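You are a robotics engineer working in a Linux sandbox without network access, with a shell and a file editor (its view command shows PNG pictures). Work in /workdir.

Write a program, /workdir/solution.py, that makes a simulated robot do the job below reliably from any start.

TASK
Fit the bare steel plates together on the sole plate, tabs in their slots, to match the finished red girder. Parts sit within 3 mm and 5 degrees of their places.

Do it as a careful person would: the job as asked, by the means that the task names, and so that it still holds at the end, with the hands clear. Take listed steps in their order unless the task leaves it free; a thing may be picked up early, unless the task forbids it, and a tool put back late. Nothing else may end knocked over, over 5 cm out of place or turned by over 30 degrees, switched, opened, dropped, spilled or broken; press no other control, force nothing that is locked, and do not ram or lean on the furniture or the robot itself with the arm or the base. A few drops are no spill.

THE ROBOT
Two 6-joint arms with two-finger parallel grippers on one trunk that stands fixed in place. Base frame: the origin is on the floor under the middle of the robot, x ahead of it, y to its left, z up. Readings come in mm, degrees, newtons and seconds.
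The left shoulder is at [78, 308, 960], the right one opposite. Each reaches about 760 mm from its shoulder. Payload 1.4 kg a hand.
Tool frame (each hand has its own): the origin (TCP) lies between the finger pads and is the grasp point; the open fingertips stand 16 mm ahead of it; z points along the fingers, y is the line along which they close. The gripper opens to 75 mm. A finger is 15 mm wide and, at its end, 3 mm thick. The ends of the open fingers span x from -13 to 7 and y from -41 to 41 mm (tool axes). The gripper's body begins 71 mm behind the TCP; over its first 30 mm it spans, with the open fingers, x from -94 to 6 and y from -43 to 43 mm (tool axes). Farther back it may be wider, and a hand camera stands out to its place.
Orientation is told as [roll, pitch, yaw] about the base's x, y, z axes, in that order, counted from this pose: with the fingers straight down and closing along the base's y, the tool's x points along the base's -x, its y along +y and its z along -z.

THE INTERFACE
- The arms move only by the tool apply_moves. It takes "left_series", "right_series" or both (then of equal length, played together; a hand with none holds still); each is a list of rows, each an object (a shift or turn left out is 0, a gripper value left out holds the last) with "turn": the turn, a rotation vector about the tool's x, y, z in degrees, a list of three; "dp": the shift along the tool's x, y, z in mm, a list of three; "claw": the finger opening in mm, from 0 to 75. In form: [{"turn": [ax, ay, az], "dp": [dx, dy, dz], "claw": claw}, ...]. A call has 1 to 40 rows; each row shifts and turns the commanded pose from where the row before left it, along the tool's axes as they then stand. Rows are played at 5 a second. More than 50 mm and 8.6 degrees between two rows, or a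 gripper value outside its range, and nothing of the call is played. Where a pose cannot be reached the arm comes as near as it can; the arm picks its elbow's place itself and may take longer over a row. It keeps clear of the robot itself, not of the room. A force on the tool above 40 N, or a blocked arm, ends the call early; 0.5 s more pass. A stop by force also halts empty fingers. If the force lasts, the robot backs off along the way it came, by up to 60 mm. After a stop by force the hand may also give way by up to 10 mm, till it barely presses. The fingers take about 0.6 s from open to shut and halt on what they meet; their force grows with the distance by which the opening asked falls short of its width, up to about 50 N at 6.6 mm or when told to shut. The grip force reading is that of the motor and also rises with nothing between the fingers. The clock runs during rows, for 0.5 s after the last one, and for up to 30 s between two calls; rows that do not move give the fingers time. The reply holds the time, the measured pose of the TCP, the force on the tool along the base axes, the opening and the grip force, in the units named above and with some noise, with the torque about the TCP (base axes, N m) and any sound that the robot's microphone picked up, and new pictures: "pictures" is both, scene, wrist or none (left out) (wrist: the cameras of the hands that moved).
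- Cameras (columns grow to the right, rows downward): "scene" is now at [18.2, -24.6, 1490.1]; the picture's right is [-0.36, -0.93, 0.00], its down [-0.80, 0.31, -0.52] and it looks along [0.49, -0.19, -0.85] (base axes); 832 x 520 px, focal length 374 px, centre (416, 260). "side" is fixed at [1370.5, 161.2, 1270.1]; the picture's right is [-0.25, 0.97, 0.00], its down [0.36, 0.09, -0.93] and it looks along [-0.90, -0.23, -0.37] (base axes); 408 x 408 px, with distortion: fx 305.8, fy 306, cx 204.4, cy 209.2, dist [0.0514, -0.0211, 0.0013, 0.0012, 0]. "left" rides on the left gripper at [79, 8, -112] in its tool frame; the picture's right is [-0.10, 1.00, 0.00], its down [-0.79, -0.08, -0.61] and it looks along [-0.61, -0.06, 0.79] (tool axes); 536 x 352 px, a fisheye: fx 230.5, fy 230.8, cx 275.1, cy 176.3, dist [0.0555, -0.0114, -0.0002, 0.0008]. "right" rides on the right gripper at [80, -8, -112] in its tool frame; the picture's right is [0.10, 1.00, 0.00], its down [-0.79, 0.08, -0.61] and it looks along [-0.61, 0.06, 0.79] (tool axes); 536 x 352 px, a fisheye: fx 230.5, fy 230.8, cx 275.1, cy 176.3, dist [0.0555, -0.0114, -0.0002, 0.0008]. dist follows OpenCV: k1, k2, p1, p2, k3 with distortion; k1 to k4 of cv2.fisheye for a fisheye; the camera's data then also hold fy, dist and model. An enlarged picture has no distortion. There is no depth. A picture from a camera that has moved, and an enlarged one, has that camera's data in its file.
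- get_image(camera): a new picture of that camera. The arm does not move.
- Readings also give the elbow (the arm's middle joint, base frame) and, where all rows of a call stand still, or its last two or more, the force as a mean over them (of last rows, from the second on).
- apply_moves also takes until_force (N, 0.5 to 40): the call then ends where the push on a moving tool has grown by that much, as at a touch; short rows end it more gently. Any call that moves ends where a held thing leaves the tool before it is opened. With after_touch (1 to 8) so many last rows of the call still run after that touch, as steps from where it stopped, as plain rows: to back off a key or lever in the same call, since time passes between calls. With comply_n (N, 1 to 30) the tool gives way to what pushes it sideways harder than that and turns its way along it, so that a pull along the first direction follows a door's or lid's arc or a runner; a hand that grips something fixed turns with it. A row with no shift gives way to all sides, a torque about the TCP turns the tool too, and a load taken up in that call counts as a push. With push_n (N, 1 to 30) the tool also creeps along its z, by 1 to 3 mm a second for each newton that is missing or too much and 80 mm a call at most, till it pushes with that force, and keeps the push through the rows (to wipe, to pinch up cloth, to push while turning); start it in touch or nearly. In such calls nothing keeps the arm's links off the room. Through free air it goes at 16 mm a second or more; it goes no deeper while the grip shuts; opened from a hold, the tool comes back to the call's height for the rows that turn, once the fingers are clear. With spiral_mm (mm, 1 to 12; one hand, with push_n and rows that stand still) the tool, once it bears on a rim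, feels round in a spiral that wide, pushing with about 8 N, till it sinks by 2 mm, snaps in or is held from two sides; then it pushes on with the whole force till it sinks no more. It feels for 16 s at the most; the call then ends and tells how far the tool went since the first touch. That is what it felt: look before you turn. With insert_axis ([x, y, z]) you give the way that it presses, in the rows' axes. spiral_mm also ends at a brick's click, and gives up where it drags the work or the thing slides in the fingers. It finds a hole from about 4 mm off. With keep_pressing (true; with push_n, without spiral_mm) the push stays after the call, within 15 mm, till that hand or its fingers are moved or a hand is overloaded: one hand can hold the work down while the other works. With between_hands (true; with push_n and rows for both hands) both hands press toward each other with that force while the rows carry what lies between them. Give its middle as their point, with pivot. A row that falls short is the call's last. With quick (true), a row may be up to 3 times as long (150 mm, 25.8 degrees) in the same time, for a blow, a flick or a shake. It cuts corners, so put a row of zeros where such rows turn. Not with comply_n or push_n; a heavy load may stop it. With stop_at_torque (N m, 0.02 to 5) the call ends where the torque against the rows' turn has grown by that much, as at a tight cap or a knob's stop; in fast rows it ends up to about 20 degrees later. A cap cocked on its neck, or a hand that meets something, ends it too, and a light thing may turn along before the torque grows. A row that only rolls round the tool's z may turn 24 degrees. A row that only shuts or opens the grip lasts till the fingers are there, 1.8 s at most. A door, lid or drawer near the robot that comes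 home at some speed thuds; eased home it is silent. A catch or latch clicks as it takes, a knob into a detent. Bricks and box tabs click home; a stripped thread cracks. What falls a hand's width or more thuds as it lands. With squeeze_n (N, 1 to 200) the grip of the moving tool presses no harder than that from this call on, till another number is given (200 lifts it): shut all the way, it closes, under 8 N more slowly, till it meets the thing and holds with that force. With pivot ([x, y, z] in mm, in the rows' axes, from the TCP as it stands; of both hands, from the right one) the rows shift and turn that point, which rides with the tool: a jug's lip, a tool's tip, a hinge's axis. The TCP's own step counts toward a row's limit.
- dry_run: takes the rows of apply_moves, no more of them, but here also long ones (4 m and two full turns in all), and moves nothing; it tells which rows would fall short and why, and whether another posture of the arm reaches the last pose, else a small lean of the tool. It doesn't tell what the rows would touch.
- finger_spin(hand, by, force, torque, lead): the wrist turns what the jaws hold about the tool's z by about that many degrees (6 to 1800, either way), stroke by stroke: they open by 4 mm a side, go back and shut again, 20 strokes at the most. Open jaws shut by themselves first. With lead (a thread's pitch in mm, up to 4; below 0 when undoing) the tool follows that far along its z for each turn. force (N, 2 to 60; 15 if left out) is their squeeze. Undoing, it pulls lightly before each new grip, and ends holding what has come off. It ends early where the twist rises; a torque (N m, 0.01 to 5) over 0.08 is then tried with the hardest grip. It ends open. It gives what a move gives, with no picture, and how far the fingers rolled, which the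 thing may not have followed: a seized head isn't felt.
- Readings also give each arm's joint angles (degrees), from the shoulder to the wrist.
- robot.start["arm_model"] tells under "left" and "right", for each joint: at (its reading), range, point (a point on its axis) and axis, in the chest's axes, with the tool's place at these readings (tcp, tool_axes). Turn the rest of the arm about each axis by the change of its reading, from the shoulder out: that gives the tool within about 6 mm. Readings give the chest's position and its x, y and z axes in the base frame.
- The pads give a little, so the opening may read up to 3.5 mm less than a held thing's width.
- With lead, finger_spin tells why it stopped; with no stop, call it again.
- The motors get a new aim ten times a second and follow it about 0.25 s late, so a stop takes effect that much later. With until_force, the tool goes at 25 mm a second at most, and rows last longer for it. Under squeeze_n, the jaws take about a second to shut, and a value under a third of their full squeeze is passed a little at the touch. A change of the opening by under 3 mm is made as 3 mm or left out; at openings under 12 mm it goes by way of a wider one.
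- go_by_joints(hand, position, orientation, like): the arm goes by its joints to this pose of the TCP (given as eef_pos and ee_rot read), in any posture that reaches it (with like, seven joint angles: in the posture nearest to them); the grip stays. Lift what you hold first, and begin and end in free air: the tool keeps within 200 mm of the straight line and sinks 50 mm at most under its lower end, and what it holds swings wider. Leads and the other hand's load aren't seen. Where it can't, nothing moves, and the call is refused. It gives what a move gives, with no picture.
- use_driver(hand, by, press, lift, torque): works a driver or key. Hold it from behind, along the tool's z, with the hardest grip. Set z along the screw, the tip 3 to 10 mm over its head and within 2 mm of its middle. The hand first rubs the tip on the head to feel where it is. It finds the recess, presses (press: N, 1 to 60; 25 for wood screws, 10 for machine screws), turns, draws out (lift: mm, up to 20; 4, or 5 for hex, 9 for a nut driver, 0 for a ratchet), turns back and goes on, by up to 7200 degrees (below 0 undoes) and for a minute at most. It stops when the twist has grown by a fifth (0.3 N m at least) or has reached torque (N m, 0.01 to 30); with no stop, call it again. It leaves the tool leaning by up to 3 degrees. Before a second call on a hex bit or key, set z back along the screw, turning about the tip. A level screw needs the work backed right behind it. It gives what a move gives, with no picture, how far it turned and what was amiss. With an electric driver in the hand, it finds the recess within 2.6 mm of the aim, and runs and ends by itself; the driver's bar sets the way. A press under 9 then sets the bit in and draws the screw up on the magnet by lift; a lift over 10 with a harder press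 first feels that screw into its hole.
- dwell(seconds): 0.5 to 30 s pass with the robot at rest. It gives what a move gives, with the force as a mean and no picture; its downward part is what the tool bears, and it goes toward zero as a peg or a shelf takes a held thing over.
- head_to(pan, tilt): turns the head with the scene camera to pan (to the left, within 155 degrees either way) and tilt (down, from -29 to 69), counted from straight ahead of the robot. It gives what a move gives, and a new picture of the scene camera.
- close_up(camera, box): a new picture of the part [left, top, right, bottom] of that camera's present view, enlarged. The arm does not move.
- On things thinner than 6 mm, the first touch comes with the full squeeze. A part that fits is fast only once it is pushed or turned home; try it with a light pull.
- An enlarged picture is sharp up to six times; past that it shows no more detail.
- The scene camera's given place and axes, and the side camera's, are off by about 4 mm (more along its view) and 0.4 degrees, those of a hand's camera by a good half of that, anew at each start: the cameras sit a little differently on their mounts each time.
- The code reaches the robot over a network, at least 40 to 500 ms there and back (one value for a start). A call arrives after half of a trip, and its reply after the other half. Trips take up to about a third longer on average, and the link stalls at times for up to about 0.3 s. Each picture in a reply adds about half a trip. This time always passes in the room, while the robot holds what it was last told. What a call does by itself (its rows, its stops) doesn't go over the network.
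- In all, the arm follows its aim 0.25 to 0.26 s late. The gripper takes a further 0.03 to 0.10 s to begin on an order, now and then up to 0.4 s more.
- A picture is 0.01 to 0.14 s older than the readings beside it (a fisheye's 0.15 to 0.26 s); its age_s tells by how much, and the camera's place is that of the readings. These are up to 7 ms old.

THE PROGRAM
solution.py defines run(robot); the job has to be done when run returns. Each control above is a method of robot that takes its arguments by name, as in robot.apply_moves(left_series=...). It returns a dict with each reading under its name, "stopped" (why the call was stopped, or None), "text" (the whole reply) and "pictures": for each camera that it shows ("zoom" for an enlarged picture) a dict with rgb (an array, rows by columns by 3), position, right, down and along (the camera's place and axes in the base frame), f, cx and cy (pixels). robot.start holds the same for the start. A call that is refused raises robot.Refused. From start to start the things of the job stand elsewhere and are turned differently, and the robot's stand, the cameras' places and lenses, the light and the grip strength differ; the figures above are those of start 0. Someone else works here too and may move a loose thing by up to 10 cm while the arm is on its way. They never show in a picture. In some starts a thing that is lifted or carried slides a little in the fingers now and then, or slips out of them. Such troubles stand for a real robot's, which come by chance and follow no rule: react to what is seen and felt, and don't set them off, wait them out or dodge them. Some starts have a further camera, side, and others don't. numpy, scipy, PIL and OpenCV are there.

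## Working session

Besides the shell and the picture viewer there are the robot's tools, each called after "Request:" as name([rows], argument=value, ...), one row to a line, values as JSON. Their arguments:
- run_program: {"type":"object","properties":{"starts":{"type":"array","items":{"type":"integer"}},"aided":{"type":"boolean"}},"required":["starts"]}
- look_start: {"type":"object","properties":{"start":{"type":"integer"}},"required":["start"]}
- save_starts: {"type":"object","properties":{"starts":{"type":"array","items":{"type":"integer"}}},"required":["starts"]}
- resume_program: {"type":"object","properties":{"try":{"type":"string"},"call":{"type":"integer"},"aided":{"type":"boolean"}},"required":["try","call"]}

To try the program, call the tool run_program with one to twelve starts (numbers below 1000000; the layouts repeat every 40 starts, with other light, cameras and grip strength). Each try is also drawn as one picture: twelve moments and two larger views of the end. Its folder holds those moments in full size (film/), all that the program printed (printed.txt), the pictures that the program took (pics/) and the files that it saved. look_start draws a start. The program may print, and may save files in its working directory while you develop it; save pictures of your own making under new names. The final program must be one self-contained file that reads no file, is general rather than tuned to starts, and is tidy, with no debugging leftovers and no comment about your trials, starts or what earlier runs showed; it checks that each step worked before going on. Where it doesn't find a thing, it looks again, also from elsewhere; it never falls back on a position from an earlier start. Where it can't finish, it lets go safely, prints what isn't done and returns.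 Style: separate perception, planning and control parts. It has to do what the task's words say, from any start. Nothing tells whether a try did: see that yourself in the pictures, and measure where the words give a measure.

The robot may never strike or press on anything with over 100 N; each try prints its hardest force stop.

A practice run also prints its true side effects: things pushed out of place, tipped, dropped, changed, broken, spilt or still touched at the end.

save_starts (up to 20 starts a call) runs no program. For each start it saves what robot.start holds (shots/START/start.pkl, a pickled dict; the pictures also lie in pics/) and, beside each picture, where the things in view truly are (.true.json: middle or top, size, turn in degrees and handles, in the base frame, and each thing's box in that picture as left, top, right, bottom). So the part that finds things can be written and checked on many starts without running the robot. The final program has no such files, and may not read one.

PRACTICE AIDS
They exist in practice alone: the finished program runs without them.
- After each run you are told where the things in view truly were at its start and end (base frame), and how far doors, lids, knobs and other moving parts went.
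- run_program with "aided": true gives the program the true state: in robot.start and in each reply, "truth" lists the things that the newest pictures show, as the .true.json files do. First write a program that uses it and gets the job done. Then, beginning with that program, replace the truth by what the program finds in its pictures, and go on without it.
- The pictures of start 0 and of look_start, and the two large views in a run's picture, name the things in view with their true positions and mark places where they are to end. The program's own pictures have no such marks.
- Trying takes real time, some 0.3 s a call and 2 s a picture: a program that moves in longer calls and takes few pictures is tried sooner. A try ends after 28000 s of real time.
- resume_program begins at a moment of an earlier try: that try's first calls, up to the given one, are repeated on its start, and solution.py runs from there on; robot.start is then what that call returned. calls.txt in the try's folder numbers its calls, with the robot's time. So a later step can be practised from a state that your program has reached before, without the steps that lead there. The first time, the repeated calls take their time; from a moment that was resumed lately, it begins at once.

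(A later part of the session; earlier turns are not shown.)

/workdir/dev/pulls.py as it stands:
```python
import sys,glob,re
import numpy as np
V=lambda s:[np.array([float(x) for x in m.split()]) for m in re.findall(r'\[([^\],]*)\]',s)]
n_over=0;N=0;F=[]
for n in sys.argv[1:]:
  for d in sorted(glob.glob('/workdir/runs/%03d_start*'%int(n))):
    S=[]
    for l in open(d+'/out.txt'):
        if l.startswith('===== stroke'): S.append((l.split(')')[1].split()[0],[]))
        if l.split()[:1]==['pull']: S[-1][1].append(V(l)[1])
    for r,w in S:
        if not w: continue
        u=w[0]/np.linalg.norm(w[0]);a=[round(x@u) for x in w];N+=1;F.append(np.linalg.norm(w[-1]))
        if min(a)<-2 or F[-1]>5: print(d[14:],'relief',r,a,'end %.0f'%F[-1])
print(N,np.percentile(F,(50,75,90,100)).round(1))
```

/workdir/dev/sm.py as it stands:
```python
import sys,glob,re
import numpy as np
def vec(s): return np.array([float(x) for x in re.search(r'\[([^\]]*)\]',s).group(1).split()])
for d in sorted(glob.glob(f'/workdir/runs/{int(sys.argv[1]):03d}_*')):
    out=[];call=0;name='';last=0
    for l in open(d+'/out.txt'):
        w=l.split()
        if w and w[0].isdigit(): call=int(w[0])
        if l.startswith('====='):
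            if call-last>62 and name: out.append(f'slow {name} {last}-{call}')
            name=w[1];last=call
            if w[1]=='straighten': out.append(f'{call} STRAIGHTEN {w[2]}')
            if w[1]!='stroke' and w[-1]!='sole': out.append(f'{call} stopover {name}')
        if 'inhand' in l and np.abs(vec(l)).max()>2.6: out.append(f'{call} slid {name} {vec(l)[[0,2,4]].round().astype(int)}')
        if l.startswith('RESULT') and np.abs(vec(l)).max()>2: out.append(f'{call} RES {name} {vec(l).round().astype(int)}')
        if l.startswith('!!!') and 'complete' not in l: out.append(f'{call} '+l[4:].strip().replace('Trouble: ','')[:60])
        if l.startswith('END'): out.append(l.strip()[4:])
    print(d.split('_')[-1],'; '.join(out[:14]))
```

Request:
run_program(starts=[157,123,133,122,125,120,99,100,101,102,103,104])

```text
start 157: the program ran to its end; ended at 927 s after 473 calls; force stops 0; side effects: none; picture: runs/033_start157/film.png
truly, at the start (base frame, mm): sole plate middle [614.0, -8.0, 745.0], turned -153.0 degrees; slotted web middle [650.0, -340.0, 787.0], turned -90.0 degrees; stiffener middle [550.0, 300.0, 780.0], turned 0.0 degrees; stiffener middle [550.0, 250.0, 780.0], turned 0.0 degrees; stiffener middle [550.0, 150.0, 780.0], turned 0.0 degrees; girder end plate middle [550.0, 350.0, 793.0], turned 0.0 degrees; girder end plate middle [550.0, 200.0, 793.0], turned 0.0 degrees; flange plate middle [435.0, -30.0, 765.0], turned -90.0 degrees; purlin cleat middle [500.0, -315.0, 777.0], turned 0.0 degrees; purlin cleat middle [500.0, -365.0, 777.0], turned 0.0 degrees; slotted gusset middle [500.0, -265.0, 771.0], turned 0.0 degrees; slotted gusset middle [500.0, -415.0, 771.0], turned 0.0 degrees
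truly, at the end (base frame, mm): sole plate middle [549.0, -25.0, 745.0], turned -93.0 degrees; slotted web middle [548.0, -26.0, 780.0], turned -93.0 degrees; stiffener middle [551.0, 34.0, 782.0], turned -3.0 degrees; stiffener middle [548.0, -25.0, 782.0], turned -3.0 degrees; stiffener middle [544.0, -85.0, 782.0], turned -4.0 degrees; girder end plate middle [555.0, 89.0, 786.0], turned -3.0 degrees; girder end plate middle [542.0, -139.0, 786.0], turned -3.0 degrees; flange plate middle [548.0, -26.0, 817.0], turned -93.0 degrees; purlin cleat middle [553.0, 54.0, 843.0], turned -3.0 degrees; purlin cleat middle [543.0, -106.0, 843.0], turned -3.0 degrees; slotted gusset middle [543.0, -87.0, 843.0], turned -93.0 degrees; slotted gusset middle [551.0, 34.0, 843.0], turned 87.0 degrees
The girder is complete.

start 123: the program ran to its end; ended at 1080 s after 474 calls; force stops 0; side effects: none; picture: runs/033_start123/film.png
truly, at the start (base frame, mm): sole plate middle [642.0, -64.0, 745.0], turned -118.0 degrees; slotted web middle [650.0, -390.0, 787.0], turned -90.0 degrees; stiffener middle [550.0, 250.0, 780.0], turned 0.0 degrees; stiffener middle [550.0, 200.0, 780.0], turned 0.0 degrees; stiffener middle [550.0, 100.0, 780.0], turned 0.0 degrees; girder end plate middle [550.0, 300.0, 793.0], turned 0.0 degrees; girder end plate middle [550.0, 150.0, 793.0], turned 0.0 degrees; flange plate middle [439.0, -84.0, 765.0], turned -86.0 degrees; purlin cleat middle [500.0, -365.0, 777.0], turned 0.0 degrees; purlin cleat middle [500.0, -415.0, 777.0], turned 0.0 degrees; slotted gusset middle [500.0, -315.0, 771.0], turned 0.0 degrees; slotted gusset middle [500.0, -465.0, 771.0], turned 0.0 degrees
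truly, at the end (base frame, mm): sole plate middle [552.0, -111.0, 745.0], turned -100.0 degrees; slotted web middle [551.0, -111.0, 780.0], turned -100.0 degrees; stiffener middle [561.0, -52.0, 782.0], turned -10.0 degrees; stiffener middle [551.0, -110.0, 782.0], turned -10.0 degrees; stiffener middle [541.0, -170.0, 782.0], turned -10.0 degrees; girder end plate middle [572.0, 2.0, 786.0], turned -10.0 degrees; girder end plate middle [532.0, -223.0, 786.0], turned -9.0 degrees; flange plate middle [551.0, -111.0, 817.0], turned -100.0 degrees; purlin cleat middle [537.0, -189.0, 843.0], turned -10.0 degrees; purlin cleat middle [564.0, -32.0, 843.0], turned -10.0 degrees; slotted gusset middle [540.0, -170.0, 843.0], turned -100.0 degrees; slotted gusset middle [561.0, -52.0, 843.0], turned 80.0 degrees
The girder is complete.

start 133: the program ran to its end; ended at 797 s after 471 calls; force stops 0; side effects: none; picture: runs/033_start133/film.png
truly, at the start (base frame, mm): sole plate middle [583.0, 9.0, 745.0], turned 78.0 degrees; slotted web middle [650.0, -290.0, 787.0], turned -90.0 degrees; stiffener middle [550.0, 350.0, 780.0], turned 0.0 degrees; stiffener middle [550.0, 300.0, 780.0], turned 0.0 degrees; stiffener middle [550.0, 200.0, 780.0], turned 0.0 degrees; girder end plate middle [550.0, 400.0, 793.0], turned 0.0 degrees; girder end plate middle [550.0, 250.0, 793.0], turned 0.0 degrees; flange plate middle [435.0, 20.0, 765.0], turned -90.0 degrees; purlin cleat middle [500.0, -265.0, 777.0], turned 0.0 degrees; purlin cleat middle [500.0, -315.0, 777.0], turned 0.0 degrees; slotted gusset middle [500.0, -215.0, 771.0], turned 0.0 degrees; slotted gusset middle [500.0, -365.0, 771.0], turned 0.0 degrees
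truly, at the end (base frame, mm): sole plate middle [563.0, -47.0, 745.0], turned 81.0 degrees; slotted web middle [562.0, -47.0, 780.0], turned -99.0 degrees; stiffener middle [553.0, -107.0, 782.0], turned -9.0 degrees; stiffener middle [572.0, 12.0, 782.0], turned -9.0 degrees; stiffener middle [562.0, -47.0, 782.0], turned -9.0 degrees; girder end plate middle [580.0, 66.0, 786.0], turned -9.0 degrees; girder end plate middle [545.0, -160.0, 786.0], turned -9.0 degrees; flange plate middle [562.0, -48.0, 817.0], turned -99.0 degrees; purlin cleat middle [549.0, -127.0, 843.0], turned -9.0 degrees; purlin cleat middle [574.0, 31.0, 843.0], turned -9.0 degrees; slotted gusset middle [552.0, -108.0, 843.0], turned -99.0 degrees; slotted gusset middle [571.0, 12.0, 843.0], turned 81.0 degrees
The girder is complete.

start 122: the program ran to its end; ended at 973 s after 497 calls; force stops 0; side effects: none; picture: runs/033_start122/film.png
truly, at the start (base frame, mm): sole plate middle [664.0, -91.0, 745.0], turned 95.0 degrees; slotted web middle [650.0, -390.0, 787.0], turned -90.0 degrees; stiffener middle [550.0, 250.0, 780.0], turned 0.0 degrees; stiffener middle [550.0, 200.0, 780.0], turned 0.0 degrees; stiffener middle [550.0, 100.0, 780.0], turned 0.0 degrees; girder end plate middle [550.0, 300.0, 793.0], turned 0.0 degrees; girder end plate middle [550.0, 150.0, 793.0], turned 0.0 degrees; flange plate middle [435.0, -80.0, 765.0], turned -90.0 degrees; purlin cleat middle [500.0, -365.0, 777.0], turned 0.0 degrees; purlin cleat middle [500.0, -415.0, 777.0], turned 0.0 degrees; slotted gusset middle [500.0, -315.0, 771.0], turned 0.0 degrees; slotted gusset middle [500.0, -465.0, 771.0], turned 0.0 degrees
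truly, at the end (base frame, mm): sole plate middle [560.0, -126.0, 745.0], turned 84.0 degrees; slotted web middle [559.0, -126.0, 780.0], turned -96.0 degrees; stiffener middle [559.0, -126.0, 782.0], turned -6.0 degrees; stiffener middle [566.0, -66.0, 782.0], turned -6.0 degrees; stiffener middle [553.0, -185.0, 782.0], turned -6.0 degrees; girder end plate middle [572.0, -12.0, 786.0], turned -6.0 degrees; girder end plate middle [547.0, -239.0, 786.0], turned -6.0 degrees; flange plate middle [559.0, -126.0, 817.0], turned -97.0 degrees; purlin cleat middle [550.0, -206.0, 843.0], turned -6.0 degrees; purlin cleat middle [569.0, -47.0, 843.0], turned -6.0 degrees; slotted gusset middle [552.0, -186.0, 843.0], turned -96.0 degrees; slotted gusset middle [566.0, -66.0, 843.0], turned 83.0 degrees
Trouble: the right hand's camera does not show the sole plate where it was.
The girder is complete.

start 125: the program ran to its end; ended at 856 s after 478 calls; force stops 0; side effects: none; picture: runs/033_start125/film.png
truly, at the start (base frame, mm): sole plate middle [624.0, 58.0, 745.0], turned -73.0 degrees; slotted web middle [650.0, -240.0, 787.0], turned -90.0 degrees; stiffener middle [550.0, 400.0, 780.0], turned 0.0 degrees; stiffener middle [550.0, 350.0, 780.0], turned 0.0 degrees; stiffener middle [550.0, 250.0, 780.0], turned 0.0 degrees; girder end plate middle [550.0, 450.0, 793.0], turned 0.0 degrees; girder end plate middle [550.0, 300.0, 793.0], turned 0.0 degrees; flange plate middle [435.0, 70.0, 765.0], turned -90.0 degrees; purlin cleat middle [500.0, -215.0, 777.0], turned 0.0 degrees; purlin cleat middle [500.0, -265.0, 777.0], turned 0.0 degrees; slotted gusset middle [501.0, -165.0, 771.0], turned 0.0 degrees; slotted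 gusset middle [501.0, -315.0, 771.0], turned 0.0 degrees
truly, at the end (base frame, mm): sole plate middle [536.0, -2.0, 745.0], turned -96.0 degrees; slotted web middle [535.0, -2.0, 780.0], turned -96.0 degrees; stiffener middle [542.0, 58.0, 782.0], turned -6.0 degrees; stiffener middle [529.0, -62.0, 782.0], turned -6.0 degrees; stiffener middle [535.0, -2.0, 782.0], turned -6.0 degrees; girder end plate middle [548.0, 112.0, 786.0], turned -6.0 degrees; girder end plate middle [524.0, -115.0, 786.0], turned -6.0 degrees; flange plate middle [535.0, -2.0, 817.0], turned -96.0 degrees; purlin cleat middle [527.0, -82.0, 843.0], turned -6.0 degrees; purlin cleat middle [544.0, 78.0, 843.0], turned -6.0 degrees; slotted gusset middle [529.0, -63.0, 843.0], turned -97.0 degrees; slotted gusset middle [542.0, 58.0, 843.0], turned 84.0 degrees
The girder is complete.

start 120: the program ran to its end; ended at 878 s after 485 calls; force stops 0; side effects: none; picture: runs/033_start120/film.png
truly, at the start (base frame, mm): sole plate middle [615.0, -201.0, 745.0], turned -180.0 degrees; slotted web middle [650.0, -440.0, 787.0], turned -90.0 degrees; stiffener middle [550.0, 200.0, 780.0], turned 0.0 degrees; stiffener middle [550.0, 150.0, 780.0], turned 0.0 degrees; stiffener middle [550.0, 50.0, 780.0], turned 0.0 degrees; girder end plate middle [550.0, 250.0, 793.0], turned 0.0 degrees; girder end plate middle [550.0, 100.0, 793.0], turned 0.0 degrees; flange plate middle [435.0, -130.0, 765.0], turned -90.0 degrees; purlin cleat middle [500.0, -415.0, 777.0], turned 0.0 degrees; purlin cleat middle [500.0, -465.0, 777.0], turned 0.0 degrees; slotted gusset middle [500.0, -365.0, 771.0], turned 0.0 degrees; slotted gusset middle [500.0, -515.0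, 771.0], turned 0.0 degrees
truly, at the end (base frame, mm): sole plate middle [547.0, -132.0, 745.0], turned 84.0 degrees; slotted web middle [547.0, -131.0, 780.0], turned -96.0 degrees; stiffener middle [547.0, -131.0, 782.0], turned -6.0 degrees; stiffener middle [553.0, -72.0, 782.0], turned -6.0 degrees; stiffener middle [541.0, -191.0, 782.0], turned -6.0 degrees; girder end plate middle [559.0, -18.0, 786.0], turned -6.0 degrees; girder end plate middle [535.0, -245.0, 786.0], turned -6.0 degrees; flange plate middle [547.0, -132.0, 817.0], turned -96.0 degrees; purlin cleat middle [538.0, -211.0, 843.0], turned -6.0 degrees; purlin cleat middle [555.0, -53.0, 843.0], turned -6.0 degrees; slotted gusset middle [540.0, -192.0, 843.0], turned -96.0 degrees; slotted gusset middle [553.0, -72.0, 843.0], turned 84.0 degrees
The girder is complete.

start 99: the program ran to its end; ended at 1157 s after 519 calls; force stops 0; side effects: none; picture: runs/033_start99/film.png
truly, at the start (base frame, mm): sole plate middle [602.0, 4.0, 745.0], turned -78.0 degrees; slotted web middle [650.0, -290.0, 787.0], turned -90.0 degrees; stiffener middle [550.0, 350.0, 780.0], turned 0.0 degrees; stiffener middle [550.0, 300.0, 780.0], turned 0.0 degrees; stiffener middle [550.0, 200.0, 780.0], turned 0.0 degrees; girder end plate middle [550.0, 400.0, 793.0], turned 0.0 degrees; girder end plate middle [550.0, 250.0, 793.0], turned 0.0 degrees; flange plate middle [430.0, 27.0, 765.0], turned -90.0 degrees; purlin cleat middle [500.0, -265.0, 777.0], turned 0.0 degrees; purlin cleat middle [500.0, -315.0, 777.0], turned 0.0 degrees; slotted gusset middle [500.0, -215.0, 771.0], turned 0.0 degrees; slotted gusset middle [500.0, -365.0, 771.0], turned 0.0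 degrees
truly, at the end (base frame, mm): sole plate middle [548.0, -42.0, 745.0], turned -103.0 degrees; slotted web middle [548.0, -42.0, 780.0], turned -103.0 degrees; stiffener middle [561.0, 16.0, 782.0], turned -13.0 degrees; stiffener middle [534.0, -100.0, 782.0], turned -14.0 degrees; stiffener middle [547.0, -42.0, 782.0], turned -13.0 degrees; girder end plate middle [574.0, 69.0, 786.0], turned -14.0 degrees; girder end plate middle [521.0, -152.0, 786.0], turned -14.0 degrees; flange plate middle [547.0, -42.0, 817.0], turned -104.0 degrees; purlin cleat middle [566.0, 35.0, 843.0], turned -14.0 degrees; purlin cleat middle [528.0, -120.0, 843.0], turned -13.0 degrees; slotted gusset middle [561.0, 17.0, 843.0], turned 76.0 degrees; slotted gusset middle [532.0, -101.0, 843.0], turned -103.0 degrees
Trouble: stopped in row 7 (right hand): the held thing left the tool; the commanded pose is now the measured one.
The girder is complete.

start 100: the program ran to its end; ended at 865 s after 485 calls; force stops 0; side effects: none; picture: runs/033_start100/film.png
truly, at the start (base frame, mm): sole plate middle [596.0, -11.0, 745.0], turned 114.0 degrees; slotted web middle [650.0, -290.0, 787.0], turned -90.0 degrees; stiffener middle [550.0, 350.0, 780.0], turned 0.0 degrees; stiffener middle [550.0, 300.0, 780.0], turned 0.0 degrees; stiffener middle [550.0, 200.0, 780.0], turned 0.0 degrees; girder end plate middle [550.0, 400.0, 793.0], turned 0.0 degrees; girder end plate middle [550.0, 250.0, 793.0], turned 0.0 degrees; flange plate middle [435.0, 20.0, 765.0], turned -90.0 degrees; purlin cleat middle [500.0, -265.0, 777.0], turned 0.0 degrees; purlin cleat middle [500.0, -315.0, 777.0], turned 0.0 degrees; slotted gusset middle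 [500.0, -215.0, 771.0], turned 0.0 degrees; slotted gusset middle [500.0, -365.0, 771.0], turned 0.0 degrees
truly, at the end (base frame, mm): sole plate middle [544.0, -24.0, 745.0], turned 86.0 degrees; slotted web middle [543.0, -24.0, 780.0], turned -94.0 degrees; stiffener middle [539.0, -84.0, 782.0], turned -4.0 degrees; stiffener middle [548.0, 36.0, 782.0], turned -4.0 degrees; stiffener middle [543.0, -24.0, 782.0], turned -4.0 degrees; girder end plate middle [552.0, 90.0, 786.0], turned -4.0 degrees; girder end plate middle [535.0, -138.0, 786.0], turned -4.0 degrees; flange plate middle [543.0, -24.0, 817.0], turned -94.0 degrees; purlin cleat middle [549.0, 55.0, 843.0], turned -4.0 degrees; purlin cleat middle [537.0, -105.0, 843.0], turned -4.0 degrees; slotted gusset middle [548.0, 35.0, 843.0], turned 86.0 degrees; slotted gusset middle [538.0, -85.0, 843.0], turned -94.0 degrees
Trouble: the cleat slid in the fingers.
The girder is complete.

start 101: the program ran to its end; ended at 986 s after 522 calls; force stops 0; side effects: none; picture: runs/033_start101/film.png
truly, at the start (base frame, mm): sole plate middle [648.0, -79.0, 745.0], turned 102.0 degrees; slotted web middle [650.0, -390.0, 787.0], turned -90.0 degrees; stiffener middle [550.0, 250.0, 780.0], turned 0.0 degrees; stiffener middle [550.0, 200.0, 780.0], turned 0.0 degrees; stiffener middle [550.0, 100.0, 780.0], turned 0.0 degrees; girder end plate middle [550.0, 300.0, 793.0], turned 0.0 degrees; girder end plate middle [550.0, 150.0, 793.0], turned 0.0 degrees; flange plate middle [435.0, -80.0, 765.0], turned -90.0 degrees; purlin cleat middle [500.0, -365.0, 777.0], turned 0.0 degrees; purlin cleat middle [500.0, -415.0, 777.0], turned 0.0 degrees; slotted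 gusset middle [500.0, -315.0, 771.0], turned 0.0 degrees; slotted gusset middle [500.0, -465.0, 771.0], turned 0.0 degrees
truly, at the end (base frame, mm): sole plate middle [558.0, -145.0, 745.0], turned 75.0 degrees; slotted web middle [557.0, -145.0, 780.0], turned -105.0 degrees; stiffener middle [557.0, -145.0, 782.0], turned -15.0 degrees; stiffener middle [573.0, -87.0, 782.0], turned -15.0 degrees; stiffener middle [542.0, -203.0, 782.0], turned -14.0 degrees; girder end plate middle [587.0, -34.0, 786.0], turned -15.0 degrees; girder end plate middle [528.0, -255.0, 786.0], turned -15.0 degrees; flange plate middle [557.0, -145.0, 817.0], turned -105.0 degrees; purlin cleat middle [578.0, -68.0, 843.0], turned -15.0 degrees; purlin cleat middle [536.0, -222.0, 843.0], turned -14.0 degrees; slotted gusset middle [541.0, -203.0, 843.0], turned -104.0 degrees; slotted gusset middle [572.0, -88.0, 843.0], turned 75.0 degrees
Trouble: the right hand's camera does not show the sole plate where it was.
The girder is complete.

start 102: the program ran to its end; ended at 925 s after 431 calls; force stops 0; side effects: none; picture: runs/033_start102/film.png
truly, at the start (base frame, mm): sole plate middle [498.0, 3.0, 745.0], turned -65.0 degrees; slotted web middle [550.0, -290.0, 787.0], turned -90.0 degrees; stiffener middle [450.0, 350.0, 780.0], turned 0.0 degrees; stiffener middle [450.0, 300.0, 780.0], turned 0.0 degrees; stiffener middle [450.0, 200.0, 780.0], turned 0.0 degrees; girder end plate middle [450.0, 400.0, 793.0], turned 0.0 degrees; girder end plate middle [450.0, 250.0, 793.0], turned 0.0 degrees; flange plate middle [345.0, 23.0, 765.0], turned -90.0 degrees; purlin cleat middle [400.0, -265.0, 777.0], turned 0.0 degrees; purlin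 cleat middle [400.0, -315.0, 777.0], turned 0.0 degrees; slotted gusset middle [401.0, -215.0, 771.0], turned 0.0 degrees; slotted gusset middle [401.0, -365.0, 771.0], turned 0.0 degrees
truly, at the end (base frame, mm): sole plate middle [477.0, 0.0, 745.0], turned -77.0 degrees; slotted web middle [477.0, 0.0, 780.0], turned -77.0 degrees; stiffener middle [491.0, -59.0, 782.0], turned 13.0 degrees; stiffener middle [477.0, 0.0, 782.0], turned 13.0 degrees; stiffener middle [463.0, 59.0, 782.0], turned 14.0 degrees; girder end plate middle [450.0, 111.0, 786.0], turned 14.0 degrees; girder end plate middle [504.0, -111.0, 786.0], turned 13.0 degrees; flange plate middle [477.0, 0.0, 817.0], turned -77.0 degrees; purlin cleat middle [458.0, 78.0, 843.0], turned 13.0 degrees; purlin cleat middle [495.0, -78.0, 843.0], turned 13.0 degrees; slotted gusset middle [462.0, 59.0, 843.0], turned 103.0 degrees; slotted gusset middle [491.0, -59.0, 843.0], turned -77.0 degrees
The girder is complete.

start 103: the program ran to its end; ended at 891 s after 454 calls; force stops 0; side effects: none; picture: runs/033_start103/film.png
truly, at the start (base frame, mm): sole plate middle [568.0, -207.0, 745.0], turned 173.0 degrees; slotted web middle [600.0, -440.0, 787.0], turned -90.0 degrees; stiffener middle [500.0, 200.0, 780.0], turned 0.0 degrees; stiffener middle [500.0, 150.0, 780.0], turned 0.0 degrees; stiffener middle [500.0, 50.0, 780.0], turned 0.0 degrees; girder end plate middle [500.0, 250.0, 793.0], turned 0.0 degrees; girder end plate middle [500.0, 100.0, 793.0], turned 0.0 degrees; flange plate middle [385.0, -130.0, 765.0], turned -90.0 degrees; purlin cleat middle [450.0, -415.0, 777.0], turned 0.0 degrees; purlin cleat middle [450.0, -465.0, 777.0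], turned 0.0 degrees; slotted gusset middle [450.0, -365.0, 771.0], turned 0.0 degrees; slotted gusset middle [450.0, -515.0, 771.0], turned 0.0 degrees
truly, at the end (base frame, mm): sole plate middle [497.0, -127.0, 745.0], turned 92.0 degrees; slotted web middle [496.0, -127.0, 780.0], turned -88.0 degrees; stiffener middle [494.0, -67.0, 782.0], turned 2.0 degrees; stiffener middle [496.0, -126.0, 782.0], turned 1.0 degrees; stiffener middle [498.0, -186.0, 782.0], turned 1.0 degrees; girder end plate middle [493.0, -12.0, 786.0], turned 2.0 degrees; girder end plate middle [500.0, -240.0, 786.0], turned 2.0 degrees; flange plate middle [496.0, -126.0, 817.0], turned -88.0 degrees; purlin cleat middle [499.0, -206.0, 843.0], turned 2.0 degrees; purlin cleat middle [493.0, -46.0, 843.0], turned 1.0 degrees; slotted gusset middle [498.0, -187.0, 843.0], turned -89.0 degrees; slotted gusset middle [494.0, -66.0, 843.0], turned 91.0 degrees
The girder is complete.

start 104: the program ran to its end; ended at 773 s after 419 calls; force stops 0; side effects: none; picture: runs/033_start104/film.png
truly, at the start (base frame, mm): sole plate middle [465.0, -129.0, 745.0], turned -94.0 degrees; slotted web middle [500.0, -440.0, 787.0], turned -90.0 degrees; stiffener middle [400.0, 200.0, 780.0], turned 0.0 degrees; stiffener middle [400.0, 150.0, 780.0], turned 0.0 degrees; stiffener middle [400.0, 50.0, 780.0], turned 0.0 degrees; girder end plate middle [400.0, 250.0, 793.0], turned 0.0 degrees; girder end plate middle [400.0, 100.0, 793.0], turned 0.0 degrees; flange plate middle [285.0, -130.0, 765.0], turned -90.0 degrees; purlin cleat middle [350.0, -415.0, 777.0], turned 0.0 degrees; purlin cleat middle [350.0, -465.0, 777.0], turned 0.0 degrees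; slotted gusset middle [350.0, -365.0, 771.0], turned 0.0 degrees; slotted gusset middle [350.0, -515.0, 771.0], turned 0.0 degrees
truly, at the end (base frame, mm): sole plate middle [465.0, -129.0, 745.0], turned -94.0 degrees; slotted web middle [465.0, -129.0, 780.0], turned 86.0 degrees; stiffener middle [469.0, -69.0, 782.0], turned -4.0 degrees; stiffener middle [460.0, -189.0, 782.0], turned -4.0 degrees; stiffener middle [464.0, -129.0, 782.0], turned -4.0 degrees; girder end plate middle [473.0, -15.0, 786.0], turned -4.0 degrees; girder end plate middle [456.0, -243.0, 786.0], turned -4.0 degrees; flange plate middle [464.0, -129.0, 817.0], turned -94.0 degrees; purlin cleat middle [458.0, -210.0, 843.0], turned -4.0 degrees; purlin cleat middle [470.0, -50.0, 843.0], turned -4.0 degrees; slotted gusset middle [468.0, -70.0, 843.0], turned 86.0 degrees; slotted gusset middle [459.0, -190.0, 843.0], turned -94.0 degrees
The girder is complete.
```

```bash
cd /workdir; python3 dev/sm.py 33 2>&1 | tail -60; python3 dev/pulls.py 33 2>&1 | tail -30
```

```text
start100 372 slid cleat [22 11 10]; 376 slid cleat [2 3 0]; 390 the cleat slid in the fingers.; real 1960 cpu 272 MB 298
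start101 45 the right hand's camera does not show the sole plate where i; 158 slid stiffener [1 0 4]; 345 slid end [ 0 -2  3]; 418 slid gusset [3 5 3]; real 2058 cpu 271 MB 311
start102 94 slid stiffener [0 0 3]; 301 slid cleat [0 0 4]; 336 slid gusset [2 4 3]; real 1946 cpu 240 MB 300
start103 real 1933 cpu 249 MB 288
start104 real 1779 cpu 239 MB 290
start120 real 1910 cpu 254 MB 291
start122 41 the right hand's camera does not show the sole plate where i; 422 stopover gusset; real 2101 cpu 295 MB 314
start123 real 2149 cpu 295 MB 289
start125 404 stopover gusset; real 1963 cpu 287 MB 283
start133 283 slid end [ 0 -1  3]; 396 stopover gusset; 426 RES gusset [ 0 -3  1  0  1  0]; real 1884 cpu 263 MB 277
start157 192 slid stiffener [ 2 14 16]; 196 slid stiffener [ 22  12 -15]; 341 slid cleat [2 1 6]; real 2021 cpu 288 MB 302
start99 58 slid web [3 4 0]; 203 stopped in row 7 (right hand): the held thing left the tool;; 255 slid flange [3 4 0]; 291 slid end [0 0 3]; 443 stopover gusset; 460 slid gusset [ 2  3 -2]; real 2303 cpu 336 MB 363
033_start157 relief 0 [47, 18, -3] end 3
20 [0.9 1.5 2.3 4. ]
```

```bash
cd /workdir; diff -r src src_033 && echo same; cat dev/mk.sh; bash dev/mk.sh final; python3 dev/lint.py; wc solution.py; grep -n "DBG\|open(\|pickle\|truth\|import " solution.py
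```

```text
same
#!/bin/bash
cd /workdir
if [ "$1" = final ]; then cat src/[0-8]*.py | grep -v '^ *DBG(' > solution.py; else cat src/[0-8]*.py dev/dbg.py $1 > solution.py; fi
python3 -m py_compile solution.py && wc -l solution.py; rm -rf __pycache__
2683 solution.py
undefined set()
'se "The girder is complete.")\n'
  2683  15685 136975 solution.py
7:import contextlib
8:import copy
9:import functools
10:import itertools
11:import operator
13:import cv2
14:import numpy as np
15:from scipy import ndimage
16:from scipy.optimize import linear_sum_assignment
17:from scipy.spatial import cKDTree
18:from scipy.spatial.transform import Rotation
```

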